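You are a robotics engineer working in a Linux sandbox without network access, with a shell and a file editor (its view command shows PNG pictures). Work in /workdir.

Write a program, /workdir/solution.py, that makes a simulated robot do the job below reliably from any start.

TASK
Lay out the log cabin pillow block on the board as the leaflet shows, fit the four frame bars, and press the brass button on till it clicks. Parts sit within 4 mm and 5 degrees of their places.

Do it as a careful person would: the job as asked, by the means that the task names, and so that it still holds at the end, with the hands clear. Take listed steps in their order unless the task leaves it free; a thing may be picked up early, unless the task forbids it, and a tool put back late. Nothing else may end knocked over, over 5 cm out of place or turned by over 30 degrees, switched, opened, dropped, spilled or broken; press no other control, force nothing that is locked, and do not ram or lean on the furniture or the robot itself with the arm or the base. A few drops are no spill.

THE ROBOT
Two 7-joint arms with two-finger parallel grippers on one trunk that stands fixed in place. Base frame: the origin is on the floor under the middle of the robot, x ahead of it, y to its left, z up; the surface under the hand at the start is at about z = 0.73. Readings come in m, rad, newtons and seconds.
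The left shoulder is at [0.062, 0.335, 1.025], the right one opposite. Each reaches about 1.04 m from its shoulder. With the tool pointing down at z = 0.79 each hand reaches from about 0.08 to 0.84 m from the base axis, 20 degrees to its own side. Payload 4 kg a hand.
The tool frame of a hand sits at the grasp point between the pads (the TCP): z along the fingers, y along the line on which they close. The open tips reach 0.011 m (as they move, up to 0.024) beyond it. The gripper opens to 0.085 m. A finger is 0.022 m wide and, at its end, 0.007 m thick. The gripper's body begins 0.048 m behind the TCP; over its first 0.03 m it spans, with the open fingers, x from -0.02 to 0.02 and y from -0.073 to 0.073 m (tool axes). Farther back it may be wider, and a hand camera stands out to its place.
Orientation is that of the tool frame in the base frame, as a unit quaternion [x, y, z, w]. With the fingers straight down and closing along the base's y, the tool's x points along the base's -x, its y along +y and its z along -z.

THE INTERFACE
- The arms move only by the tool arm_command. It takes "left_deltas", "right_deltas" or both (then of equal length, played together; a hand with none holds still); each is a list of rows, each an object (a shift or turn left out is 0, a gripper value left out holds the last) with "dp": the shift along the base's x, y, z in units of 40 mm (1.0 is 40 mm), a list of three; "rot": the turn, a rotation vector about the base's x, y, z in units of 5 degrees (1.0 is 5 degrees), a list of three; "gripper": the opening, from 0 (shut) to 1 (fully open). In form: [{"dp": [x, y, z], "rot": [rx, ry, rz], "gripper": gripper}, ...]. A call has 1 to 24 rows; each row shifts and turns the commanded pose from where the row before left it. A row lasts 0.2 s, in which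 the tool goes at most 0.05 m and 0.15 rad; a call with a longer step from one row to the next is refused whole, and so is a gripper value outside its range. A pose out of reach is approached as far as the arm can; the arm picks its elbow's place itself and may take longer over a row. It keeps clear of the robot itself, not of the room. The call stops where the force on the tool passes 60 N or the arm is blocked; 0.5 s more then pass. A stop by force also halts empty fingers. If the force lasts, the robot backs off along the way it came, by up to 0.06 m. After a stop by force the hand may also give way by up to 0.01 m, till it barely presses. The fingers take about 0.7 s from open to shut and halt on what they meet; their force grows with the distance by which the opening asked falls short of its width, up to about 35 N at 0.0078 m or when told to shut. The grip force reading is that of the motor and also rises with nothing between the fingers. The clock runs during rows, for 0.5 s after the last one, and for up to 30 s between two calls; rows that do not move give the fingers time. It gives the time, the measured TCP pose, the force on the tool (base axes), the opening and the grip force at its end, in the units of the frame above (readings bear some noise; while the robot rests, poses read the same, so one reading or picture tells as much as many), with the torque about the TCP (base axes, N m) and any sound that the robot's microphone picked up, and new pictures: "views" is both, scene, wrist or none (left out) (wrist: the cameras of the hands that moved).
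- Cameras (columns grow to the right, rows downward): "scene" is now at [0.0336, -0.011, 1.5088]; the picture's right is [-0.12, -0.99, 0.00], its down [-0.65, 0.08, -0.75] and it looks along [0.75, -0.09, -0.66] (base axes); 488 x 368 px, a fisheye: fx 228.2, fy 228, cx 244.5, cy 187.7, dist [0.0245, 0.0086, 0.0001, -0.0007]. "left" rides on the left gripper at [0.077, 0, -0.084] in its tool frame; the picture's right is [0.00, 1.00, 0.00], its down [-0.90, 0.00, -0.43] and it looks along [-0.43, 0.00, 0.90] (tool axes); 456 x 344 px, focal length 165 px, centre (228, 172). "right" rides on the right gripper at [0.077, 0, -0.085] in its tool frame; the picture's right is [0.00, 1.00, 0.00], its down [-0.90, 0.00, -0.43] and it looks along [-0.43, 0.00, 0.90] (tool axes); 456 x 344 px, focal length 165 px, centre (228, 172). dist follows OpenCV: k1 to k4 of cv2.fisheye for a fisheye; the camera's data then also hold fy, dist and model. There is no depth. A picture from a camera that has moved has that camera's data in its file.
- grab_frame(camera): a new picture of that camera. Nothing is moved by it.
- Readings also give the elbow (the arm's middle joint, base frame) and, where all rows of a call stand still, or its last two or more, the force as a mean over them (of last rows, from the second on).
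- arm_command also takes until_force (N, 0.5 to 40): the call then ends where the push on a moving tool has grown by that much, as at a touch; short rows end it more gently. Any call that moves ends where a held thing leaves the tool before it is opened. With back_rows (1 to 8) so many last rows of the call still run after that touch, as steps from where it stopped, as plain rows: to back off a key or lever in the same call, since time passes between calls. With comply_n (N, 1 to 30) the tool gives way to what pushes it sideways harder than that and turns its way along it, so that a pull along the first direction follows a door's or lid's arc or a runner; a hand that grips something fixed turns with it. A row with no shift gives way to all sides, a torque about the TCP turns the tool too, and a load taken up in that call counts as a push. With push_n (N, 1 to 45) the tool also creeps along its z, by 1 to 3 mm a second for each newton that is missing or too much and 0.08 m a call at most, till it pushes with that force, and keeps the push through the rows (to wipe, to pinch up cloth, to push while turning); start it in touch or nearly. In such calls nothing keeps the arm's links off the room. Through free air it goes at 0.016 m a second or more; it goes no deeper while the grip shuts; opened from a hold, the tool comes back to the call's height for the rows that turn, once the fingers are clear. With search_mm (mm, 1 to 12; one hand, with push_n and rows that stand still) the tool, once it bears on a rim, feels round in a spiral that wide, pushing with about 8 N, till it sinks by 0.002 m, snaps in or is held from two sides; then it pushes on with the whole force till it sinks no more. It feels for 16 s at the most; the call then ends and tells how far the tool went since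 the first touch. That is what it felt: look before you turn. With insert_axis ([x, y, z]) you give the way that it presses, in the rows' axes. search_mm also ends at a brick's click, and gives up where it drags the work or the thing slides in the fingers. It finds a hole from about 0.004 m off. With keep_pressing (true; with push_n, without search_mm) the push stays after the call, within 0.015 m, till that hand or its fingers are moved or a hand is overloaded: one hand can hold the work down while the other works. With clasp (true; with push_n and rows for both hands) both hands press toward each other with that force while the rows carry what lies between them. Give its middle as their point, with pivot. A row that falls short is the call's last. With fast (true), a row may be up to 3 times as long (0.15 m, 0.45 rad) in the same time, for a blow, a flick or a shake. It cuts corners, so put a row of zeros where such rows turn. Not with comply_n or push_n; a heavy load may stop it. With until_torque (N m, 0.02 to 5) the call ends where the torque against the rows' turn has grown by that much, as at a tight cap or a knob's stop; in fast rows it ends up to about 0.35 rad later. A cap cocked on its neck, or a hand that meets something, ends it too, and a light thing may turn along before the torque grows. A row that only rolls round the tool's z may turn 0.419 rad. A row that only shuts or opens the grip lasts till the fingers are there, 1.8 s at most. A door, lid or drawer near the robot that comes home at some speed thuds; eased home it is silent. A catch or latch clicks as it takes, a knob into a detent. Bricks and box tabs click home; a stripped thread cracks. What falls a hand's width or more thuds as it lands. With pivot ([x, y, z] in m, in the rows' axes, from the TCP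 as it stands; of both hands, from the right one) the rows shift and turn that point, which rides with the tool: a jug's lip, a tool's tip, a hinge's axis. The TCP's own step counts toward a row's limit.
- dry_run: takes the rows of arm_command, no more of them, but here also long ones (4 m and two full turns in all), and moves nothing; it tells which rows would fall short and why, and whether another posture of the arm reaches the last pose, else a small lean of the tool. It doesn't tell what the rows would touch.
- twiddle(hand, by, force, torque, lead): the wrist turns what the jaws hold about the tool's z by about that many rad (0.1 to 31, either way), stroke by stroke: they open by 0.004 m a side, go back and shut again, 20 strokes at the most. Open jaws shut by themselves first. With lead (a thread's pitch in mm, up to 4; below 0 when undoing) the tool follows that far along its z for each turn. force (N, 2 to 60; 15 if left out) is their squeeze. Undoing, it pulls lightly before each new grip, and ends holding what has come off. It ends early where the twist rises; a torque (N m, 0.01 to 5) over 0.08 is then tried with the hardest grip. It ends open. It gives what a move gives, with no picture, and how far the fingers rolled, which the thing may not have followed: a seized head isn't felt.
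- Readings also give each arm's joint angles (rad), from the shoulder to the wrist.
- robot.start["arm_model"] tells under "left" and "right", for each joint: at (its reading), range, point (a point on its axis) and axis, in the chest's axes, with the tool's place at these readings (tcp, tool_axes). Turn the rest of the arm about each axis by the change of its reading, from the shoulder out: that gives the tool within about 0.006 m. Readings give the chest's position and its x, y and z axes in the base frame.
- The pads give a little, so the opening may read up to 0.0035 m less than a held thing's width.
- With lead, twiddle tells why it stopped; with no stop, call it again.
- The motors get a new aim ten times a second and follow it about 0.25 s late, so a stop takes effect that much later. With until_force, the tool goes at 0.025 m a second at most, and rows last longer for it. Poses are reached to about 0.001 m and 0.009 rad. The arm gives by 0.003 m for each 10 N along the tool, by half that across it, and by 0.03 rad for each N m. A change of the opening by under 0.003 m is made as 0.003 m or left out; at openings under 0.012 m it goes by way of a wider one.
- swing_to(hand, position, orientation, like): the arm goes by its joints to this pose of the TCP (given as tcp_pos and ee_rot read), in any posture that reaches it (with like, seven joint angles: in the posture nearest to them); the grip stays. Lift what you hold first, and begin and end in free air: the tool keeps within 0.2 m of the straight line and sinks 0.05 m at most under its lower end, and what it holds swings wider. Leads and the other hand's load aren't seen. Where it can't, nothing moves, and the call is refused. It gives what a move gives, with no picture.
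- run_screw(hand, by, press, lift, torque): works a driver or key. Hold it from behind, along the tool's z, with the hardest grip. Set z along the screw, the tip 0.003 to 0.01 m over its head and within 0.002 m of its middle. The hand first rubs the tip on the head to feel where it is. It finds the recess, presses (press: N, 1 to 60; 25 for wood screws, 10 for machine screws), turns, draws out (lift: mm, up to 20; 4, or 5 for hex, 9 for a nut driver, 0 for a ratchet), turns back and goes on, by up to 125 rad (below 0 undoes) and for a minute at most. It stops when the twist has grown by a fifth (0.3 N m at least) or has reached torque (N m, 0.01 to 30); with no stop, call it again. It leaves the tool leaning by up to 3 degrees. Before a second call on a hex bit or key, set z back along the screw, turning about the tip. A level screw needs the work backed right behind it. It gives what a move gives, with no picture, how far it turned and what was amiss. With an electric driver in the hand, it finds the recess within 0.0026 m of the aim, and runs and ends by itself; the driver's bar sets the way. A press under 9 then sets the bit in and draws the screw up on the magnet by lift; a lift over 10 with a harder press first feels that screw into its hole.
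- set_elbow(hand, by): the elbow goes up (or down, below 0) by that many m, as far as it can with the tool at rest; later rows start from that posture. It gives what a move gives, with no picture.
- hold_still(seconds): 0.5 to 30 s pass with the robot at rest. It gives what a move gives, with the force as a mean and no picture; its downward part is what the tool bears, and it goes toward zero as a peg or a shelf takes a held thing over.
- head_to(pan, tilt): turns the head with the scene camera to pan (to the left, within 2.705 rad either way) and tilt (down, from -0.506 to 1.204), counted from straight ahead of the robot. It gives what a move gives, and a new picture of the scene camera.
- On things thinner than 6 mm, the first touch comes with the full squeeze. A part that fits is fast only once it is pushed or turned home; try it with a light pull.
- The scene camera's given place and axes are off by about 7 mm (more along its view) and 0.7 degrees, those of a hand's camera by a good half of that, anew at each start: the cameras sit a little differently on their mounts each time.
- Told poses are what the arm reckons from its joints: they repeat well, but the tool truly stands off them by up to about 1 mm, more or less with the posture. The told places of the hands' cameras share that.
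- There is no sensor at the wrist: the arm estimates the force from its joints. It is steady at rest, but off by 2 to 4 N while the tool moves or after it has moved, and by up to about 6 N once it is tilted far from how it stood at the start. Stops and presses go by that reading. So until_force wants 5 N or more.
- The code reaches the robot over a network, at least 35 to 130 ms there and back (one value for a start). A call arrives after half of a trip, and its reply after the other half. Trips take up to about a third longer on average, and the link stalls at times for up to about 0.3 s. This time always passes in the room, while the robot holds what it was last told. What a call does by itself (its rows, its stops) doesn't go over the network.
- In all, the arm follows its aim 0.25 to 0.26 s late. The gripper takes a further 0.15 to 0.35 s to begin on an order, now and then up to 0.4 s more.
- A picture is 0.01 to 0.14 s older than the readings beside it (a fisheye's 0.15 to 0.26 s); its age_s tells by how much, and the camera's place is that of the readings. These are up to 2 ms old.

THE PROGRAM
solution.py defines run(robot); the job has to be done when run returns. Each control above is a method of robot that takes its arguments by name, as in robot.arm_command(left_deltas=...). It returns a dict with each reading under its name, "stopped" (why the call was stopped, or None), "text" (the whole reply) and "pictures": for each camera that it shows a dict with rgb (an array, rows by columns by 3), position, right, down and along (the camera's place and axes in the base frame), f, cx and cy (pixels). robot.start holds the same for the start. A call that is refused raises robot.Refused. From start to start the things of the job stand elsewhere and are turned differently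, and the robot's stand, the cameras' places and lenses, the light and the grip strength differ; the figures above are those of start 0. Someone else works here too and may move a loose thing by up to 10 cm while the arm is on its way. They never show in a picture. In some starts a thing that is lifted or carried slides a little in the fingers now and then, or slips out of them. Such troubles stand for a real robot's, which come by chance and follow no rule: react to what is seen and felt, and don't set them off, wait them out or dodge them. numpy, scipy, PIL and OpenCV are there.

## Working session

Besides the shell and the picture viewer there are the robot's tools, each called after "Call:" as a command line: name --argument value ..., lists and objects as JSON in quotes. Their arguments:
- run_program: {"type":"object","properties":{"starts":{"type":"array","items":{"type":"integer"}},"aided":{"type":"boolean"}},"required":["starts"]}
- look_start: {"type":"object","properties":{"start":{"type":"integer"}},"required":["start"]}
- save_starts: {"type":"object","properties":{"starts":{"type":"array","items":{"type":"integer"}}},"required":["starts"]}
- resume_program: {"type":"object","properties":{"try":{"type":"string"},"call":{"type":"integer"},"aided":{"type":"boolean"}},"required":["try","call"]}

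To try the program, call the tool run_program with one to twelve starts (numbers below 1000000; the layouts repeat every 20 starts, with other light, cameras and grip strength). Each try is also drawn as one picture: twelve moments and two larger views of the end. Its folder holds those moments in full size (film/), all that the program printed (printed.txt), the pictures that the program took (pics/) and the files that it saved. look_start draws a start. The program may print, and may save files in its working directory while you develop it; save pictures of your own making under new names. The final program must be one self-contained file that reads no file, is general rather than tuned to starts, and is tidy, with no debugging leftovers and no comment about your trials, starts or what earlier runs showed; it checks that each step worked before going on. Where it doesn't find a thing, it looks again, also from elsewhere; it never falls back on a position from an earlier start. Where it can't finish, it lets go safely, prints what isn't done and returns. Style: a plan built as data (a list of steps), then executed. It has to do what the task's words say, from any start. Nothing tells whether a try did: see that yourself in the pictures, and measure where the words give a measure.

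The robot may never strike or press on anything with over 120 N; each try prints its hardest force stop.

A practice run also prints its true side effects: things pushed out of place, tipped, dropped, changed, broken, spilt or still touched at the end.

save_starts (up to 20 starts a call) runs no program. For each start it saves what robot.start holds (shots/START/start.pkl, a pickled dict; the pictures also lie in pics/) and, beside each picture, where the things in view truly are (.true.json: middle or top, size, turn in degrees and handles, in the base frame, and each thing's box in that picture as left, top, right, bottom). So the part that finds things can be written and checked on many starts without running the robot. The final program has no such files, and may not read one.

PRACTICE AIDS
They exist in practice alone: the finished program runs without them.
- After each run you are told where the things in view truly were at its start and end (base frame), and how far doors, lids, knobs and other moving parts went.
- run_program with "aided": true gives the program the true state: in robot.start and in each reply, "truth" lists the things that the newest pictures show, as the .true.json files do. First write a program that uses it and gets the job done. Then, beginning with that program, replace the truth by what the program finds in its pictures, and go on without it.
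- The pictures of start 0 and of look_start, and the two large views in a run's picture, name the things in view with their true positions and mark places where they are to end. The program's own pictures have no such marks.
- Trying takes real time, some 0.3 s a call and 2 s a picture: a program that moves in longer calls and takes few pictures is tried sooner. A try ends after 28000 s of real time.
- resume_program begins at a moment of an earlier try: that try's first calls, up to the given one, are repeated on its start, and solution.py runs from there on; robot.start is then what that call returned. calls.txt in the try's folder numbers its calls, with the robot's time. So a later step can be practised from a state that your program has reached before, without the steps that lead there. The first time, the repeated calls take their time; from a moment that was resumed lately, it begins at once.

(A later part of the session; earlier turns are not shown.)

```bash
cd /workdir; ls; ls dev src; wc -l src/*; cat dev/build.sh; ls runs | tail -5
```

```text
dev
pics
runs
shots
solution.py
src
start0
dev:
base0.py
build.sh
cal0.py
cal11.npy
cal12.npy
cal7.npy
cal8.npy
cal9.npy
collect.py
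drop.py
ds.py
e.py
e1.py
e2.py
ed.py
fits.py
j.py
k.py
kin0.py
lib.py
log.py
m2.py
meas.py
mont.py
mont_a.png
mont_b.png
n1.py
o1.py
o2.py
o3.py
pics.py
s0_left.png
s0_right.png
s0_scene.png
s1.py
set1.pkl
short.py
slides.py
sol.py
src_v1
sum.sh
t.png
t1.py
t2.png
t2.py
tr.py
v1.py
v2.py
v3.py
v4.py
v5.py
v6.py
v7.py
v8.py

src:
00_head.py
10_kit.py
20_geom.py
30_hand.py
40_shot.py
50_board.py
60_parts.py
70_grips.py
80_job.py
   22 src/00_head.py
   72 src/10_kit.py
   72 src/20_geom.py
  183 src/30_hand.py
  143 src/40_shot.py
   95 src/50_board.py
  225 src/60_parts.py
   80 src/70_grips.py
  650 src/80_job.py
 1542 total
#!/bin/bash
cd /workdir; cat "$@" > solution.py; python3 -c "import ast;ast.parse(open('solution.py').read())"
020_start11
020_start12
020_start13
021_start13
022_start13
```

```bash
cd /workdir; cat src/00_head.py src/10_kit.py src/20_geom.py src/30_hand.py
```

```text
"""Lays out the log cabin pillow block, fits its four frame bars and presses the brass button on.

The job is the list PLAN, one step for each part in the leaflet's order. Each hand camera is first
calibrated against the board. Every part is then found and measured in pictures, watched while it
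is carried, and checked where it was put before the next step begins.

Poses are 4 x 4 matrices in the base frame; lengths are in m and angles in degrees. A part's frame
lies in its middle, with x along its length and z up. The board's frame lies in the middle of its
top, with x away from the robot.
"""
from contextlib import suppress
from dataclasses import dataclass, field
from itertools import product

import cv2
import numpy as np
from scipy.ndimage import gaussian_filter1d, map_coordinates, rank_filter
from scipy.optimize import differential_evolution, least_squares
from scipy.spatial.transform import Rotation

MM = 0.001

# ---------------------------------------------------------------------------- the kit and the plan

TABLE_Z = 0.73
BOARD_SIDE, BOARD_THICK = 256 * MM, 12 * MM
TRAY_FLOOR = 7 * MM
POST_HEIGHT, DOWEL_HEIGHT = 23.5 * MM, 15 * MM
BLOCK_HEIGHT = 16 * MM


@dataclass(frozen=True)
class Part:
    name: str
    kind: str
    colour: str
    size: tuple
    rounding: float = 0.0
    holes: tuple = ()           # (x, radius) of each hole through it


@dataclass(frozen=True)
class Step:
    action: str
    part: Part
    x: float                    # the part's place in the board's frame
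    y: float
    turn: float


def strip(name, length):
    return Part(f"{name} strip", "strip", name.split()[1], (length * MM, 26 * MM, BLOCK_HEIGHT), 2.5 * MM)


BOARD = Part("board", "board", "white", (BOARD_SIDE, BOARD_SIDE, BOARD_THICK))
PATCH = Part("middle patch", "patch", "red", (48 * MM, 48 * MM, BLOCK_HEIGHT), 2.5 * MM, ((0.0, 4.75 * MM),))
BAR = Part("frame bar", "bar", "brown", (225 * MM, 20 * MM, 18 * MM), 0.0,
           ((-80 * MM, 3.65 * MM), (80 * MM, 3.65 * MM)))
BUTTON = Part("brass button", "button", "brass", (24 * MM, 24 * MM, 12 * MM), 1.5 * MM)

PLAN = [Step(action, part, x * MM, y * MM, turn) for action, part, x, y, turn in [
    ("thread", PATCH, 0, 0, 0),
    ("lay", strip("short yellow", 48), 0, -37, 0),
    ("lay", strip("long yellow", 74), -37, -13, 90),
    ("lay", strip("short teal", 74), -13, 37, 0),
    ("lay", strip("long teal", 100), 37, 0, 90),
    ("lay", strip("short pink", 100), 0, -63, 0),
    ("lay", strip("long pink", 126), -63, -13, 90),
    ("lay", strip("short blue", 126), -13, 63, 0),
    ("lay", strip("long blue", 152), 63, 0, 90),
    ("lay", strip("short white", 152), 0, -89, 0),
    ("lay", strip("long white", 178), -89, -13, 90),
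    ("lay", strip("short green", 178), -13, 89, 0),
    ("lay", strip("long green", 204), 89, 0, 90),
    ("fit", BAR, 113, 10, 90),
    ("fit", BAR, 10, -113, 0),
    ("fit", BAR, -113, -10, 90),
    ("fit", BAR, -10, 113, 0),
    ("press", BUTTON, 0, 0, 0),
]]
# Before the first bar and before the button, all that has been laid is looked over.
CHECKPOINTS = [next(step for step in PLAN if step.action == action) for action in ("fit", "press")]
# (x, y, height) of the post and the dowels.
PINS = np.array([(0.0, 0.0, POST_HEIGHT)] + [(step.x + x * (step.turn == 0), step.y + x * (step.turn == 90), DOWEL_HEIGHT)
                                             for step in PLAN if step.part is BAR for x, _ in BAR.holes])


class Trouble(Exception):
    """A move or a check went wrong; the step may be tried again."""


class Stuck(Exception):
    """The job can't be finished."""


# ---------------------------------------------------------------------------- poses

def shift(x=0.0, y=0.0, z=0.0):
    pose = np.eye(4)
    pose[:3, 3] = x, y, z
    return pose


def turn(x=0.0, y=0.0, z=0.0):
    """The turn by this rotation vector, in degrees."""
    pose = np.eye(4)
    pose[:3, :3] = cv2.Rodrigues(np.radians([x, y, z], dtype=float))[0]
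    return pose


def nudge(pose, by):
    """The pose after a shift (mm) and a turn (degrees) in its own axes."""
    return pose @ shift(*np.multiply(by[:3], MM)) @ turn(*by[3:6])


def inverse(pose):
    return np.linalg.inv(pose)


def carry(pose, points):
    """Points given in the pose's frame, in the frame that the pose is given in."""
    return np.asarray(points, float) @ pose[:3, :3].T + pose[:3, 3]


def turn_between(start, end):
    return Rotation.from_matrix(end[:3, :3] @ start[:3, :3].T).as_rotvec(degrees=True)


def blend(start, end, share):
    pose = turn(*share * turn_between(start, end)) @ start
    pose[:3, 3] = start[:3, 3] + share * (end[:3, 3] - start[:3, 3])
    return pose


def heading(pose):
    return np.degrees(np.arctan2(pose[1, 0], pose[0, 0]))


def wrapped(angle, period=360.0):
    return (angle + period / 2) % period - period / 2


def tilt_of(pose):
    """How far the pose's z axis stands from the vertical."""
    return np.degrees(np.arccos(min(1.0, abs(pose[2, 2]))))


def flat(x, y, z, yaw=0.0):
    return shift(x, y, z) @ turn(z=yaw)


def raised(pose, by):
    return shift(z=by) @ pose


def distance(a, b):
    return float(np.linalg.norm(a[:3, 3] - b[:3, 3]))


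def tool_at(x, y, z, yaw, lean=0.0):
    """The tool pointing down, its camera on the side that `yaw` names (0: away from the robot).

    `lean` tips it about the line on which the fingers close; above 0 the wrist goes to the camera's side.
    """
    return flat(x, y, z, yaw) @ turn(x=180) @ turn(y=-lean)


# ---------------------------------------------------------------------------- the arms

FULL_OPENING = 0.085
FINGER_HALF_WIDTH, FINGER_THICK = 11 * MM, 7 * MM
WRIST_BEHIND_TCP = 0.31
WRIST_RANGE = (0.262, 0.722)    # from the shoulder; nearer than this, the elbow swings far out
MOST_ROWS = 24


def tip_reach(opening):
    """How far the finger tips reach beyond the TCP; they move on an arc."""
    return np.sqrt(0.0575 ** 2 - (opening / 2 - 0.0055) ** 2) - 0.0334


def lowest_tip(tool, opening):
    """The height of the lowest corner of the finger tips."""
    side = opening / 2 + FINGER_THICK
    corners = list(product((-FINGER_HALF_WIDTH, FINGER_HALF_WIDTH), (-side, side), [tip_reach(opening)]))
    return carry(tool, corners)[:, 2].min()


def tips_at(tool, z, opening):
    """The tool moved up or down until its finger tips are at this height."""
    return raised(tool, z - lowest_tip(tool, opening))


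def blend_tool(start, end, share):
    """A tool pose between two others. The wrist never turns through its stop, which lies at a heading of 180."""
    swing = heading(end) - heading(start)
    level_end = turn(z=-swing) @ end
    level_end[:3, 3] = end[:3, 3]
    pose = blend(start, level_end, share)
    pose[:3, :3] = turn(z=share * swing)[:3, :3] @ pose[:3, :3]
    return pose


def way_through(poses, step):
    """Evenly spaced tool poses along these, eased in and out."""
    def rows_for(start, end):
        return max(distance(start, end) / step, np.linalg.norm(turn_between(start, end)) / 6.5, 1e-6)

    marks = np.cumsum([0.0] + [rows_for(*leg) for leg in zip(poses, poses[1:])])
    count = int(np.ceil(marks[-1]))
    speeds = np.ones(count) if count < 3 else np.r_[0.5, np.ones(count - 1), 0.5]
    legs = np.interp(np.cumsum(speeds) / speeds.sum() * marks[-1], marks, range(len(poses))).clip(0, len(poses) - 1 - 1e-9)
    return [blend_tool(poses[int(leg)], poses[int(leg) + 1], leg % 1) for leg in legs]


def camera_pose(picture):
    pose = shift(*picture["position"])
    axes = np.column_stack([picture["right"], picture["down"], picture["along"]])
    pose[:3, :3] = Rotation.from_matrix(axes).as_matrix()
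    return pose


class Hand:
    """One arm with its gripper and its camera."""

    def __init__(self, robot, side):
        self.robot, self.side = robot, side
        self.outward = 1 if side == "left" else -1
        self.reply = robot.start
        model = robot.start["arm_model"][side]
        self.shoulder = np.add(model["point"][1], robot.start["chest position"])
        self.aim = shift(*self.read("tcp_pos"))         # the commanded pose
        self.aim[:3, :3] = Rotation.from_matrix(np.transpose(model["tool_axes"])).as_matrix()
        self.told_mount = inverse(self.aim) @ camera_pose(robot.start["pictures"][side])
        self.mount = self.told_mount
        self.board = None           # the board's pose as this arm reckons it
        self.white = None           # the board's colour as this camera sees it
        self.shot = None            # the latest picture
        self.heard = []

    def read(self, name):
        return self.reply[f"{self.side}_{name}"]

    @property
    def pose(self):
        pose = shift(*self.read("tcp_pos"))
        pose[:3, :3] = Rotation.from_quat(self.read("ee_rot")).as_matrix()
        return pose

    @property
    def opening(self):
        return self.read("grip_width")

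    def wrist_distance(self, tool):
        return float(np.linalg.norm(carry(tool, [0, 0, -WRIST_BEHIND_TCP]) - self.shoulder))

    def reaches(self, tool):
        return WRIST_RANGE[0] <= self.wrist_distance(tool) <= WRIST_RANGE[1]

    def within_reach(self, tool):
        """The pose slid toward or away from the shoulder as little as the arm needs."""
        for _ in range(100):
            if self.reaches(tool):
                break
            away = carry(tool, [0, 0, -WRIST_BEHIND_TCP])[:2] - self.shoulder[:2]
            sign = 1 if self.wrist_distance(tool) < WRIST_RANGE[0] else -1
            tool = shift(*sign * 5 * MM * away / np.linalg.norm(away)) @ tool
        return tool

    def move(self, *goals, step=0.04, look=False, **options):
        """Goes through the goals, each a pose, a list of poses to pass, or an opening of the fingers.

        Returns whether the move ran to its end; with `look`, self.shot is a picture taken there.
        """
        rows = []
        for goal in goals:
            if np.isscalar(goal):
                rows.append({"gripper": float(np.clip(goal / FULL_OPENING, 0, 1))})
                continue
            for pose in way_through([self.aim, *(goal if isinstance(goal, list) else [goal])], step):
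                rows.append({"dp": ((pose[:3, 3] - self.aim[:3, 3]) / 0.04).tolist(),
                             "rot": (turn_between(self.aim, pose) / 5).tolist()})
                self.aim = pose
        if look:
            rows.append({})
        while rows:
            batch, rows = rows[:MOST_ROWS], rows[MOST_ROWS:]
            self.command(batch, views="wrist" if look and not rows else "none", **options)
            if self.reply["stopped"]:
                return False
        if look:
            self.shot = Shot(self)
        return True

    def command(self, rows, **options):
        self.reply = self.robot.arm_command(**{f"{self.side}_deltas": rows}, **options)
        if "heard" in self.reply:
            self.heard.append(str(self.reply["heard"]))
        if self.reply["stopped"]:
            self.follow(MM)

    def follow(self, slack):
        """Takes the measured pose for the commanded one as far as they differ, as they do after a touch."""
        if np.linalg.norm(turn_between(self.aim, self.pose)) > 1.5:
            self.aim = self.pose
        gap = (self.pose - self.aim)[:3, 3]
        self.aim = shift(*gap * (np.abs(gap) > slack)) @ self.aim

    def go(self, *goals, **options):
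        """A move through free air."""
        if not self.move(*goals, **options):
            raise Trouble(f"the {self.side} arm stopped: {self.reply['stopped']}")
        self.follow(2.5 * MM)

    def settle(self, goal):
        """Takes out most of what the joints' friction has left between the tool and the goal."""
        for _ in range(3):
            if np.linalg.norm((self.pose - goal)[:2, 3]) < 0.45 * MM and abs(turn_between(self.pose, goal)[2]) < 0.25:
                return
            self.aim = blend(self.aim, self.pose, 0.6)
            self.go(goal)

    def unwind(self):
        """Turns the last joint toward the middle of its range, so that all later turns are free."""
        axis = self.robot.start["arm_model"][self.side]["axis"][6]
        quarter = -np.sign(axis[2]) * np.clip(np.degrees(self.read("joint angles")[6]), -90, 90)
        self.command([{"rot": [0, 0, quarter / 5 / 14]}] * 14)
        self.aim = self.pose

    @property
    def drift(self):
        """How far, in rad, the upper arm has twisted or leant back from the posture with the elbow on top."""
        joints = self.read("joint angles")
        return abs(joints[2]) + 5 * max(0.0, -joints[1])

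    def straighten(self):
        """Takes the posture with the elbow on top again; left alone, the joints wander toward their stops."""
        joints, away = self.read("joint angles"), self.aim[:2, 3] - self.shoulder[:2]
        swing = np.sign(self.robot.start["arm_model"][self.side]["axis"][0][2]) * np.arctan2(away[1], away[0])
        with suppress(self.robot.Refused):
            self.reply = self.robot.swing_to(hand=self.side, position=self.aim[:3, 3].tolist(),
                                             orientation=Rotation.from_matrix(self.aim[:3, :3]).as_quat().tolist(),
                                             like=[float(swing), 0.3, 0.0, joints[3], 0.0, 1.0, joints[6]])
            self.follow(2.5 * MM)

    def raise_elbow(self):
        """Stands the elbow above the line from shoulder to wrist, clear of the wall."""
        self.reply = self.robot.set_elbow(hand=self.side, by=0.2)
```

```bash
cd /workdir; cat src/40_shot.py src/50_board.py
```

```text
# ---------------------------------------------------------------------------- pictures

class Shot:
    """A picture of a hand camera, with the tool's pose and opening at that moment."""

    def __init__(self, hand):
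        picture = hand.reply.get("pictures", {}).get(hand.side) \
            or hand.robot.grab_frame(camera=hand.side)["pictures"][hand.side]
        self.hand = hand
        self.rgb = picture["rgb"].astype(np.float32)
        self.focal = picture["f"]
        self.centre = np.array([picture["cx"], picture["cy"]]) - 0.5
        self.tool = camera_pose(picture) @ inverse(hand.told_mount)
        self.tool[:3, 3] = hand.read("tcp_pos")
        self.opening = hand.opening
        self.clear = self.clear_of_gripper()
        self.likenesses = {}

    @property
    def camera(self):
        return self.tool @ self.hand.mount

    def project(self, points, camera=None):
        seen = carry(inverse(self.camera if camera is None else camera), points)
        return self.centre + self.focal * seen[..., :2] / np.maximum(seen[..., 2:], 5 * MM)

    def clear_of_gripper(self):
        """1 where the picture shows the room, 0 where the gripper may hide it."""
        gap, tip = self.opening / 2, tip_reach(self.opening)
        boxes = [((-0.03, 0.03), (-0.04, 0.04), (-0.09, -0.058))]
        for side in (-1, 1):
            boxes.append(((-0.012, 0.012), (side * (gap - 0.5 * MM), side * (gap + 0.010)), (tip - 0.04, tip + MM)))
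            boxes.append(((-0.015, 0.015), (side * (gap - 0.5 * MM), side * (gap + 0.026)), (tip - 0.06, tip - 0.036)))
            boxes.append(((-0.02, 0.02), (side * (gap / 2 + 0.004), side * 0.075), (-0.085, tip - 0.05)))
        hidden = np.max([self.outline(carry(self.tool, list(product(*box)))) for box in boxes], axis=0)
        return cv2.erode(1 - hidden, np.ones((3, 3)), borderValue=0)

    def blank(self, part, pose):
        """Leaves out of all later measuring what this part hides."""
        self.clear[self.outline(carry(pose, corners_of(part, 2 * MM))) > 0] = 0

    def outline(self, corners):
        """1 where the picture shows the solid that has these corners."""
        hull = cv2.convexHull((16 * self.project(corners)).astype(np.int32))
        return cv2.fillConvexPoly(np.zeros(self.rgb.shape[:2], np.uint8), hull, 1, shift=4)

    def sample(self, image, pixels):
        return map_coordinates(image, [pixels[..., 1], pixels[..., 0]], order=1, mode="constant")


def corners_of(part, margin=0.0):
    half = np.array(part.size) / 2 + margin
    return np.array(list(product(*zip(-half, half))))


def plan_grid(middle, half_x, half_y, cell):
    """Points of a level grid round `middle`, rows along the base's x and columns along its y."""
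    xs, ys = np.arange(-half_x, half_x, cell), np.arange(-half_y, half_y, cell)
    return np.stack(np.meshgrid(xs, ys, [0.0], indexing="ij"), -1)[:, :, 0] + middle


def plan_view(image, pixels):
    return cv2.remap(image, *np.moveaxis(pixels.astype(np.float32), -1, 0), cv2.INTER_LINEAR)


def head_pixels(picture, points):
    seen = carry(inverse(camera_pose(picture)), points)
    off_axis = np.maximum(np.linalg.norm(seen[..., :2], axis=-1), 1e-9)
    angle = np.arctan2(off_axis, seen[..., 2])
    if picture.get("model") == "fisheye":
        radius = angle * (1 + sum(k * angle ** (2 * n + 2) for n, k in enumerate(picture["dist"])))
    else:
        radius = np.tan(np.minimum(angle, 1.5))
    focal = [picture["f"], picture.get("fy", picture["f"])]
    return np.array([picture["cx"], picture["cy"]]) - 0.5 + focal * seen[..., :2] * (radius / off_axis)[..., None]


def box_means(image, yaw, cell, boxes):
    """For every cell of a plan view, the image's mean over each box (x, y, length, width) set there at this yaw."""
    side = int(np.hypot(*image.shape)) + 2
    spin = cv2.getRotationMatrix2D(((image.shape[1] - 1) / 2, (image.shape[0] - 1) / 2), -yaw, 1)
    spin[:, 2] += (side - np.array(image.shape[::-1])) / 2
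    spun = cv2.warpAffine(image, spin, (side, side))
    means = []
    for x, y, length, width in boxes:
        mean = cv2.blur(spun, (int(width / cell) | 1, int(length / cell) | 1))
        back = spin + [[0, 0, y / cell], [0, 0, x / cell]]
        means.append(cv2.warpAffine(mean, back, image.shape[::-1], flags=cv2.INTER_LINEAR | cv2.WARP_INVERSE_MAP))
    return np.array(means)


def peak_along(scores, offsets):
    """For each row of scores, the offset of its highest point and the score there."""
    rows = np.arange(len(scores))
    best = scores[:, 1:-1].argmax(1) + 1
    before, top, after = (scores[rows, best + k] for k in (-1, 0, 1))
    between = np.clip(0.5 * (after - before) / np.maximum(2 * top - before - after, 1e-9), -1, 1)
    return offsets[best] + between * (offsets[1] - offsets[0]), top


@dataclass
class Edges:
    """Points of a model, and where the edges that belong to them were found in one picture."""
    shot: Shot
    points: np.ndarray
    pixels: np.ndarray
    normals: np.ndarray
    found: np.ndarray           # whether there was any edge
    trust: np.ndarray           # how much each point counts
    group: np.ndarray           # the side or the hole that each point belongs to

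    @property
    def weights(self):
        return self.found * self.trust

    def misses(self, pose, camera=None):
        """How far, in pixels, each model point lies outside the edge found for it."""
        return ((self.shot.project(carry(pose, self.points), camera) - self.pixels) * self.normals).sum(1)

    def agree(self, pose):
        return self.found & (np.abs(self.misses(pose)) < 1.2)


def refine(edges_at, pose, spread, reaches):
    """Moves a model onto the edges that edges_at(pose, reach) finds, in ever narrower searches.

    `spread` tells how far it may well be off along and about its own axes. Returns the pose and the last edges.
    """
    values, spread = np.zeros(7), np.array([*spread, 0.3])      # the last value: pixels by which edges seem drawn in

    def misses(values):
        return np.concatenate([e.misses(nudge(pose, values)) - values[6] for e in edges])

    for reach in reaches:
        edges = edges_at(nudge(pose, values), reach)
        slopes = np.column_stack([misses(values + 0.01 * unit) - misses(values) for unit in np.eye(7)]) / 0.01
        for _ in range(6):
            miss = misses(values)
            weights = np.concatenate([e.weights for e in edges]) / (1 + (3 * miss / reach) ** 2)
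            values = values - np.linalg.solve(slopes.T * weights @ slopes + np.diag(0.25 / spread ** 2),
                                              slopes.T * weights @ miss + 0.25 * values / spread ** 2)
    return nudge(pose, values), edges

# ---------------------------------------------------------------------------- finding the board

def board_in_head_picture(picture):
    """The board's rough pose, or None: an evenly bright square with darker ground on its sides."""
    cell, half, rim = 4 * MM, BOARD_SIDE / 2, 12 * MM
    grid = plan_grid([0.55, 0.0, TABLE_Z + BOARD_THICK], 0.48, 0.6, cell)
    paleness = plan_view(picture["rgb"].min(2).astype(np.float32), head_pixels(picture, grid))
    roughness = np.abs(paleness - cv2.GaussianBlur(paleness, (0, 0), 3))
    best = (0.25, None)
    for yaw in range(-45, 45, 2):
        bands = [box for at in (half - rim, half + rim) for sign in (-1, 1)
                 for box in ((sign * at, 0, rim, 1.7 * half), (0, sign * at, 1.7 * half, rim))]
        means = box_means(paleness, yaw, cell, bands)
        rough = box_means(roughness, yaw, cell, [(0, 0, 1.5 * half, 1.5 * half)])[0]
        steps = (means[:4] - means[4:]) / (means[:4].mean(0) + 20)
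        score = (steps.mean(0) + steps.min(0)) / 2 - 2 * rough / (means[:4].mean(0) + 20)
        if score.max() > best[0]:
            best = (score.max(), flat(*grid.reshape(-1, 3)[score.argmax()], yaw))
    return best[1]


def board_edges(shot, board, reach, hidden=()):
    """Looks for the step from the pale board to its ground, up to `reach` pixels from where it is expected."""
    along = np.linspace(-0.47, 0.47, 48) * BOARD_SIDE
    side = np.column_stack([np.full_like(along, BOARD_SIDE / 2), along, 0 * along])
    points = np.vstack([carry(turn(z=90 * k), side) for k in range(4)])
    ahead = np.vstack([carry(turn(z=90 * k), side + [0, MM, 0]) for k in range(4)])
    pixels = shot.project(carry(board, points))
    tangents = shot.project(carry(board, ahead)) - pixels
    normals = tangents[:, ::-1] * [-1, 1] / np.maximum(np.linalg.norm(tangents, axis=1), 1e-9)[:, None]
    offsets = np.arange(-reach - 3, reach + 3.1, 0.25)
    lines = pixels[:, None] + offsets[:, None] * normals[:, None]
    paleness = shot.sample(shot.rgb.min(2), lines)
    steps = -4 * gaussian_filter1d(paleness, 3, axis=1, order=1)
    offset, strength = peak_along(steps[:, 12:-12], offsets[12:-12])
    pixels = pixels + offset[:, None] * normals
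    inside = shot.sample(shot.rgb.min(2), pixels - 2.5 * normals)
    group = np.repeat(range(4), len(along))
    seen = (shot.sample(shot.clear.astype(np.float32), lines).min(1) > 0.9) & ~np.isin(group, hidden)
    found = (inside > 0.55 * np.percentile(inside[seen], 80) if seen.any() else seen) & (inside > 70) \
        & (strength > 0.06 * inside)
    return Edges(shot, points[seen], pixels[seen], normals[seen], found[seen], np.ones(seen.sum()), group[seen])


def fit_board(shots, board, laid=(), reaches=(6, 3, 1.5), lift=0.01):
    """The board's pose refined in these pictures, or None where too little agrees.

    `laid` lists the parts on it, each with its pose in the board's frame; they serve as landmarks.
    """
    framed = [round(np.arctan2(place[1, 3], place[0, 3]) / (np.pi / 2)) % 4 for part, place in laid if part is BAR]

    def edges_at(pose, reach):
        edges = [board_edges(shot, pose, reach, framed) for shot in shots]
        for shot, (part, place) in product(shots, laid):
            edges.append(part_edges(shot, part, pose @ place, reach))
            edges[-1].points = carry(place, edges[-1].points)
            edges[-1].trust *= 0.15 if part is BAR else 0.05
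        return edges

    board, edges = refine(edges_at, board, (30, 30, lift, 0.01, 0.01, 20), reaches)
    agree = np.concatenate([e.agree(board) for e in edges])
    normals = np.concatenate([e.normals for e in edges])[agree]
    shots[-1].stats = (agree.mean().round(2), np.linalg.eigvalsh(normals.T @ normals)[0].round())
    return board if np.linalg.eigvalsh(normals.T @ normals)[0] > 12 and agree.mean() > 0.42 else None


def calibrate(hand, shots, board):
    """Fits the camera's mount and the board's place to pictures from several sides. Returns the board's pose."""
    for reach in (12, 6, 3, 2):
        edges = [board_edges(shot, board, reach) for shot in shots]

        def unpack(values):
            return nudge(hand.mount, values[:6]), nudge(board, [*values[6:8], 0, 0, 0, values[8]])

        def misses(values):
            mount, pose = unpack(values)
            return np.concatenate([e.misses(pose, e.shot.tool @ mount)[e.found] + values[9] for e in edges]
                                  + [0.02 * values[:9], values[9:]])

        hand.mount, board = unpack(least_squares(misses, np.zeros(10), loss="cauchy", f_scale=reach / 6).x)
    shots[-1].stats = [e.agree(board).mean().round(2) for e in edges]
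    if sum(np.bincount(e.group[e.agree(board)], minlength=4) for e in edges).min() < 40 \
            or min(e.agree(board).sum() / max(1, len(e.points)) for e in edges) < 0.45:
        raise Trouble(f"the {hand.side} camera's pictures of the board don't agree")
    spots = plan_grid([0, 0, 0], 0.09, 0.09, 0.01).reshape(-1, 3)
    colours = []
    for shot in shots:
        shot.clear = shot.clear_of_gripper()
        pixels = shot.project(carry(board, spots))
        pixels = pixels[shot.sample(shot.clear, pixels) > 0]
        colours.append(np.column_stack([shot.sample(shot.rgb[..., k], pixels) for k in range(3)]))
    hand.white = np.median(np.vstack(colours), axis=0)
    return board
```

```bash
cd /workdir; cat src/60_parts.py src/70_grips.py
```

```text
# ---------------------------------------------------------------------------- finding the parts

# With the board taken as white: hue and how far it may stray, range of saturation, range of brightness.
COLOURS = {
    "red": (0, 14, (0.42, 2), (0.2, 3)),
    "yellow": (51, 10, (0.47, 2), (0.45, 3)),
    "teal": (188, 15, (0.36, 2), (0.18, 3)),
    "pink": (335, 22, (0.11, 0.5), (0.45, 3)),
    "blue": (226, 14, (0.38, 2), (0.18, 3)),
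    "white": (0, 360, (-1, 0.15), (0.68, 3)),
    "green": (122, 28, (0.17, 2), (0.15, 0.95)),
    "brown": (18, 11, (0.17, 0.75), (0.1, 1.1)),
    "brass": (44, 13, (0.47, 2), (0.15, 3)),
}


def likeness(shot, colour):
    """How well each pixel fits this colour, from 0 to 1."""
    def within(values, low, high, softness):
        return np.clip(0.5 + np.minimum(values - low, high - values) / softness, 0, 1)

    if colour not in shot.likenesses:
        balanced = cv2.GaussianBlur(shot.rgb, (0, 0), 0.7) / shot.hand.white
        hue, saturation, brightness = cv2.split(cv2.cvtColor(balanced, cv2.COLOR_RGB2HSV))
        middle, stray, saturations, brightnesses = COLOURS[colour]
        shot.likenesses[colour] = within(wrapped(hue - middle), -stray, stray, 6) \
            * within(saturation, *saturations, 0.08) * within(brightness, *brightnesses, 0.1)
    return shot.likenesses[colour]


def rim_of(part):
    """Points round the part and its holes, seen from above: (points, outward directions, group numbers)."""
    half = np.array(part.size[:2]) / 2 - part.rounding
    angles = np.radians(np.arange(0, 360, 15))
    circle = np.column_stack([np.cos(angles), np.sin(angles), 0 * angles])
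    rims = []
    if part.kind == "button":
        rims += [(arc * half[0], arc) for arc in np.split(np.roll(circle, 3, axis=0), 4)]
    else:
        for axis, sign in ((0, 1), (1, 1), (0, -1), (1, -1)):
            span = half[1 - axis] - 1.5 * MM
            points = np.zeros((max(9, int(span / (1.25 * MM))), 3))
            points[:, axis], points[:, 1 - axis] = sign * half[axis], np.linspace(-span, span, len(points))
            rims.append((points, np.tile(sign * np.eye(3)[axis], (len(points), 1))))
    rims += [(circle * radius + [x, 0, 0], -circle) for x, radius in part.holes]
    groups = np.repeat(range(len(rims)), [len(points) for points, _ in rims])
    return np.vstack([points for points, _ in rims]), np.vstack([out for _, out in rims]), groups


def part_edges(shot, part, pose, reach):
    """Looks for the edges of the part's top, up to `reach` pixels from where this pose puts them.

    An edge is the first step away from the colour that the top has beside it. It counts for less
    where the face below it shows, since that face may be as bright as the top.
    """
    def pixels_of(points):
        return shot.project(carry(pose, points))

    def colours_at(pixels):
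        colours = np.stack([shot.sample(shot.rgb[..., k], pixels) for k in range(3)], -1)
        return colours - 0.6 * colours.mean(-1, keepdims=True)

    def without_dots(values, rank):
        return np.concatenate([rank_filter(values[group == side], rank, 7, mode="mirror", axes=0)
                               for side in np.unique(group)])

    rim, outward, group = rim_of(part)
    rounding = np.where(group < 4, part.rounding, 0)[:, None]
    top = rim + [0, 0, part.size[2] / 2]
    along = np.cross([0, 0, 1], outward)
    grazing = np.cross(along, carry(inverse(pose), shot.camera[:3, 3]) - top)
    grazing = np.where(grazing[:, 2:] > 0, grazing, outward + [0, 0, 0.3])
    points = top + rounding * (grazing / np.linalg.norm(grazing, axis=1)[:, None] - [0, 0, 1])
    pixels = pixels_of(points)
    tangents = pixels_of(points + MM * along) - pixels
    normals = tangents[:, ::-1] * [-1, 1] / np.maximum(np.linalg.norm(tangents, axis=1), 1e-9)[:, None]
    face = ((pixels_of(points - [0, 0, 1] * (part.size[2] - 2 * rounding)) - pixels) * normals).sum(1).clip(0) * (group < 4)

    offsets = np.arange(-reach - 3, reach + 3.1, 0.25)
    lines = pixels[:, None] + offsets[:, None] * normals[:, None]
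    inside = without_dots(colours_at(pixels_of(top - outward * (6.5 * MM - rounding))[:, None]), 3)
    unlike = 1 - shot.sample(likeness(shot, part.colour), lines)
    apart = without_dots(np.linalg.norm(colours_at(lines) - inside, axis=-1) + 25 * (reach - 1.5) * unlike, 1)
    slope = 4 * gaussian_filter1d(apart, 2, axis=1, order=1)[:, 12:-12]
    apart -= np.minimum.accumulate(apart, axis=1)
    first = np.clip(1.4 - 2 * apart[:, 4:-20] / np.maximum(apart[:, 20:-4], 1), 0, 1)
    offset, strength = peak_along(slope * first, offsets[12:-12])
    seen = shot.sample(shot.clear.astype(np.float32), lines[:, 8:-8]).min(1) > 0.9
    trust = np.minimum(1, 8 / np.bincount(group, seen).clip(1)[group]) / (1 + face.clip(0, 3) ** 2)
    pixels = pixels + offset[:, None] * normals
    return Edges(shot, points[seen], pixels[seen], normals[seen], strength[seen] > 2, trust[seen], group[seen])


# How far a part may well be from where it is expected, along and about its own axes (mm, degrees).
LYING = (30, 30, 0.05, 0.02, 0.02, 30)
LOOSE = (30, 30, 20, 1, 8, 30)
TUMBLED = (10, 10, 10, 8, 8, 10)
IN_HAND = (10, 0.3, 2, 0.05, 3, 0.3)
FAIR = 0.6                      # the least quality of a fit that counts


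def fit_part(shots, part, pose, spread=LYING, reaches=(4, 2.5, 1.5)):
    """Refines the part's pose in these pictures. Returns how well they bear it out, from 0 to 1, and the pose."""
    pose, edges = refine(lambda pose, reach: [part_edges(shot, part, pose, reach) for shot in shots], pose, spread, reaches)
    seen = sum(np.bincount(e.group, e.trust, minlength=6) for e in edges)
    agreed = sum(np.bincount(e.group, e.trust * e.agree(pose), minlength=6) for e in edges)
    counts = np.sqrt(seen) * [1, 1, 1, 1, 0.5, 0.5]
    quality = (counts * agreed / seen.clip(1e-9)).sum() / counts.sum().clip(1e-9)
    fill = max(filling(shot, part, pose) for shot in shots)
    shots[-1].stats = (round(quality, 2), round(fill, 2)); shots[-1].fitted = pose
    return quality if (seen[:4] > 0.4).sum() >= 2 and fill > 0.55 else 0.0, pose


def outline_rating(shots, part, near):
    """A rating of poses near this one: by how much of the part's colour its outline takes in, and how little else."""
    corners = corners_of(part, -0.3 * part.rounding)
    gains = [(2 * tint(shot, part, near) - 1) * shot.clear / max(1, shot.outline(carry(near, corners)).sum()) for shot in shots]

    def rating(pose):
        solid = carry(pose, corners)
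        masks = [shot.outline(solid) for shot in shots]
        gain = np.mean([cv2.mean(gain, mask)[0] * cv2.countNonZero(mask) for gain, mask in zip(gains, masks)])
        return gain - 20 * max(0.0, TABLE_Z - 2 * MM - solid[:, 2].min()) - 0.0006 * tilt_of(pose)

    return rating


def pattern_match(shots, part, pose):
    """How well two pictures agree, from -1 to 1, on the pattern of the part's top if it lies like this."""
    top = carry(pose, plan_grid([0, 0, part.size[2] / 2], *(np.array(part.size[:2]) / 2 - 2 * MM), MM))
    seen = np.min([plan_view(shot.clear, shot.project(top)) for shot in shots], axis=0) > 0
    views = [cv2.GaussianBlur(plan_view(shot.rgb.min(2), shot.project(top)), (0, 0), 1.2) for shot in shots]
    first, second = [(view - cv2.GaussianBlur(view, (0, 0), 5))[seen] for view in views]
    return float(first @ second / max(1e-9, np.linalg.norm(first) * np.linalg.norm(second)))


def measure_part(shots, part, near):
    """The pose of a part from pictures of two sides, or None where they don't show it.

    It is tried flat on each thing that it may lie on, and then at any height and tilt.
    """
    board, to_camera = shots[0].hand.board, shots[0].camera[:3, 3] - near[:3, 3]
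    floor = TRAY_FLOOR - BOARD_THICK
    fits = []
    for level in (0.0, BLOCK_HEIGHT) if covers(BOARD, board, near[:3, 3]) else (-BOARD_THICK, floor, floor + BLOCK_HEIGHT):
        climb = board[2, 3] + level + part.size[2] / 2 - near[2, 3]
        fits.append((*fit_part(shots, part, shift(*climb * to_camera / to_camera[2]) @ near), 0.15))
    fits.append((*fit_part(shots, part, near, LOOSE, (7, 4, 2, 1.5)), 0.0))
    if part is BUTTON:
        quality, pose, _ = max(fits, key=lambda fit: fit[0] + fit[2])
        shots[-1].stats = [round(f[0], 2) for f in fits]; shots[-1].fitted = pose
        return pose if quality > FAIR else None

    rating = outline_rating(shots, part, near)
    pitch = np.degrees(np.arcsin(min(0.9, 45 * MM / part.size[0])))
    bounds = [(-reach, reach) for reach in (20, 20, 25, 100 if part.kind == "strip" else 60, pitch, 25)]
    rough = nudge(near, differential_evolution(lambda by: -rating(nudge(near, by)), bounds, x0=np.zeros(6), popsize=8,
                                               maxiter=60, seed=0, polish=False).x)
    fits.append((*fit_part(shots, part, rough, TUMBLED), 0.0))
    quality, pose, _ = max(fits, key=lambda fit: fit[0] + fit[2] + min(rating(fit[1]), 0.9) + 1.5 * pattern_match(shots, part, fit[1]))
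    shots[-1].stats = " ".join(f"{'*' * (p is pose)}{q * 100:.0f}/{rating(p) * 100:.0f}/{pattern_match(shots, part, p) * 100:.0f}" for q, p, _ in fits + [(0, rough, 0)]); shots[-1].fitted = pose
    if quality > FAIR:
        return pose
    return rough if part.colour != "white" and min(filling(shot, part, rough) for shot in shots) > 0.85 else None


def likeness_from_above(shot, colour, grid):
    """The likeness to this colour at the points of a 2 mm grid, and which of them are in sight."""
    pixels = shot.project(grid)
    like = plan_view(likeness(shot, colour), pixels)
    if colour == "white":       # its small orange flowers tell the cloth from the bare board
        red, _, blue = cv2.split(plan_view(shot.rgb / shot.hand.white, pixels))
        spots = cv2.morphologyEx((red - blue) / np.maximum(red, 0.3), cv2.MORPH_TOPHAT, np.ones((5, 5)))
        spots -= np.maximum(*(cv2.morphologyEx(spots, cv2.MORPH_OPEN, np.ones(line)) for line in ((1, 7), (7, 1))))
        like = cv2.morphologyEx(like, cv2.MORPH_CLOSE, np.ones((5, 5))) * np.clip(cv2.blur(spots, (7, 7)) / 0.008 - 0.75, 0, 1)
    return like, plan_view(shot.clear.astype(np.float32), pixels)


def tint(shot, part, pose):
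    """The likeness of each pixel to the cloth or wood of a part that lies about there, with its pattern filled in."""
    if part.colour != "white":
        return cv2.morphologyEx(likeness(shot, part.colour), cv2.MORPH_CLOSE, np.ones((5, 5)))
    grid = plan_grid(pose[:3, 3], 0.15, 0.15, 2 * MM)
    cells = np.array([(0, 0), (0, 10), (10, 10), (10, 0)]) + len(grid) // 2
    warp = cv2.getPerspectiveTransform(np.float32(cells), np.float32(shot.project(grid[cells[:, 1], cells[:, 0]])))
    return cv2.warpPerspective(likeness_from_above(shot, part.colour, grid)[0], warp, shot.clear.shape[::-1])


def filling(shot, part, pose):
    """The share of the part's top that shows the part's colour; 0 where it is mostly out of sight."""
    top = plan_grid([0, 0, part.size[2] / 2], *(0.8 * np.array(part.size[:2]) / 2), 2 * MM)
    like, clear = likeness_from_above(shot, part.colour, carry(pose, top))
    return float((like * clear).sum() / clear.sum()) if clear.mean() > 0.3 else 0.0


def covers(part, pose, points, margin=0.0):
    """Which of these points lie over or under the part."""
    return (np.abs(carry(inverse(pose), points)[..., :2]) < np.array(part.size[:2]) / 2 + margin).all(-1)


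def sightings(shot, part, middle, half, ruled_out=lambda points: np.False_):
    """Likely places of the part, lying flat with its middle as high as `middle`: (score, pose), best first."""
    cell, margin = 2 * MM, 9 * MM
    grid = plan_grid(middle, half, half, cell)
    like, clear = likeness_from_above(shot, part.colour, grid)
    clear = clear * ~ruled_out(grid)
    like = like * clear + 0.3 * (1 - clear)
    length, width = part.size[:2]
    end = min(14 * MM, length / 3)
    boxes = [(x * (length - end - 6 * MM) / 2, 0, end if x else 0.8 * length, 0.7 * width) for x in (-1, 0, 1)] \
        + [(x * (length / 2 + margin), 0, 6 * MM, width) for x in (-1, 1)] \
        + [(0, y * (width / 2 + margin), length, 6 * MM) for y in (-1, 1)]
    yaws = np.arange(0, spins_of(part)[1], max(3, int(0.4 / length)))
    scores = []
    for yaw in yaws:
        means = box_means(like, yaw, cell, boxes)
        scores.append((means[1] + means[:3].min(0)) / 2 - 0.5 * means[3:5].max(0) - 0.5 * means[5:].mean(0))
    best, yaw = np.max(scores, 0), yaws[np.argmax(scores, 0)]
    found = []
    while len(found) < 4 and best.max() > 0.35:
        at = np.unravel_index(best.argmax(), best.shape)
        found.append((float(best[at]), flat(*grid[at], yaw[at])))
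        best[covers(part, found[-1][1], grid, 12 * MM)] = 0
    return found

# ---------------------------------------------------------------------------- choosing a grip

GRIP_DEPTH = {"strip": 8 * MM, "bar": 8 * MM, "patch": 10 * MM, "button": 8 * MM}
FINGER_ROOM = 5 * MM            # between each open finger and the part
WRIST_YAW = 140                 # either way from 0
CARRY_HEIGHT = 34 * MM          # of a part's underside over the board


@dataclass
class Grip:
    hand: Hand
    tool: np.ndarray            # the tool's pose when the fingers close
    held: np.ndarray            # the part's pose in the tool's frame
    spin: float                 # the turn that makes no difference to the part, added to its place's


def place_of(step, board, spin=0.0):
    return board @ flat(step.x, step.y, step.part.size[2] / 2, step.turn + spin)


def spins_of(part):
    return range(0, 360, {"patch": 90, "button": 30}.get(part.kind, 180))


def choose_grip(hands, step, pose, drawback=lambda hand, tool: 0.0):
    """The most upright and central grip across the part with which one hand reaches both it and its place, or None."""
    part = step.part
    length, width, height = part.size
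    offsets = [0.0] if part.kind in ("patch", "button") else np.array([0, -0.1, 0.1, -0.2, 0.2, -0.3, 0.3]) * length
    best = (np.inf, None)
    for roll, lean, offset in product((0, -7, 7, -14, 14, -20, 20), (0, -8, 8, -16, 16, -24, 24, -32, 32), offsets):
        effort = 3 * abs(roll) + abs(lean) + 40 * abs(offset) / length
        if effort >= best[0]:
            continue
        in_part = tips_at(tool_at(offset, 0, 0, 0, lean), height / 2 - GRIP_DEPTH[part.kind], width)
        for hand, flip in product(hands, spins_of(part)):
            tool = pose @ turn(z=flip) @ shift(z=height / 4) @ turn(x=roll) @ shift(z=-height / 4) @ in_part
            if abs(heading(tool)) > WRIST_YAW or tilt_of(tool) > 42 or not (hand.reaches(tool) and hand.reaches(raised(tool, 0.05))):
                continue
            cost = effort + drawback(hand, tool) + abs(heading(tool) + 90 * hand.outward) / 60 + 60 * abs(tool[2, 1]) \
                + 2 * max(0.0, tilt_of(tool) - 24) + 200 * max(0.0, hand.outward * (hand.board[1, 3] - pose[1, 3]) - BOARD_SIDE / 2)
            for spin in spins_of(part):
                goal = raised(place_of(step, hand.board, spin) @ in_part, 8 * MM)
                total = cost + abs(heading(goal) - heading(tool)) / 90
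                if total < best[0] and abs(heading(goal)) < WRIST_YAW \
                        and hand.reaches(goal) and hand.reaches(raised(goal, CARRY_HEIGHT)):
                    best = (total, Grip(hand, tool, inverse(in_part), spin))
    return best[1]


def clutter_in(shot, pose):
    """A test of how far other parts, the post or the dowels take up these points beside a part, from 0 to 1 for each."""
    board = shot.hand.board
    on_board = covers(BOARD, board, pose[:3, 3], 0.02)
    taken = np.max([likeness(shot, colour) for colour in COLOURS if colour != "white" or not on_board], axis=0)
    top = board[2, 3] + BLOCK_HEIGHT + (0.0 if on_board else TRAY_FLOOR - BOARD_THICK)

    def clutter(points):
        to_pins = carry(board, PINS) - points[:, None]
        pinned = ((np.linalg.norm(to_pins[..., :2], axis=-1) < 6 * MM) & (to_pins[..., 2] > -2 * MM)).any(1)
        return np.maximum(shot.sample(taken, shot.project(points * [1, 1, 0] + [0, 0, top])) * (points[:, 2] < top + MM), pinned)

    return clutter


def finger_room(part, tool):
    """Points of the two patches that the open finger tips come down on."""
    side = part.size[1] / 2 + FINGER_ROOM + FINGER_THICK / 2
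    patch = plan_grid([0, side, tip_reach(part.size[1])], 15 * MM, 4 * MM, 2 * MM).reshape(-1, 3)
    return carry(tool, np.vstack([patch, patch * [1, -1, 1]]))


def view_of(part, grip):
    """A pose from which the camera sees both ends of the part, a little from the side that faces the board's middle."""
    hand, pose = grip.hand, grip.tool @ grip.held
    tool = tool_at(*pose[:3, 3], heading(grip.tool))
    ahead = 60 * MM if part is BUTTON else max(0.0, part.size[0] / 2 - 25 * MM)
    aside = np.copysign(40 * MM, carry(inverse(tool), hand.board[:3, 3])[1])
    return hand.within_reach(tips_at(tool @ shift(ahead - hand.mount[0, 3], aside), pose[2, 3] + 0.085, 0.0))
```

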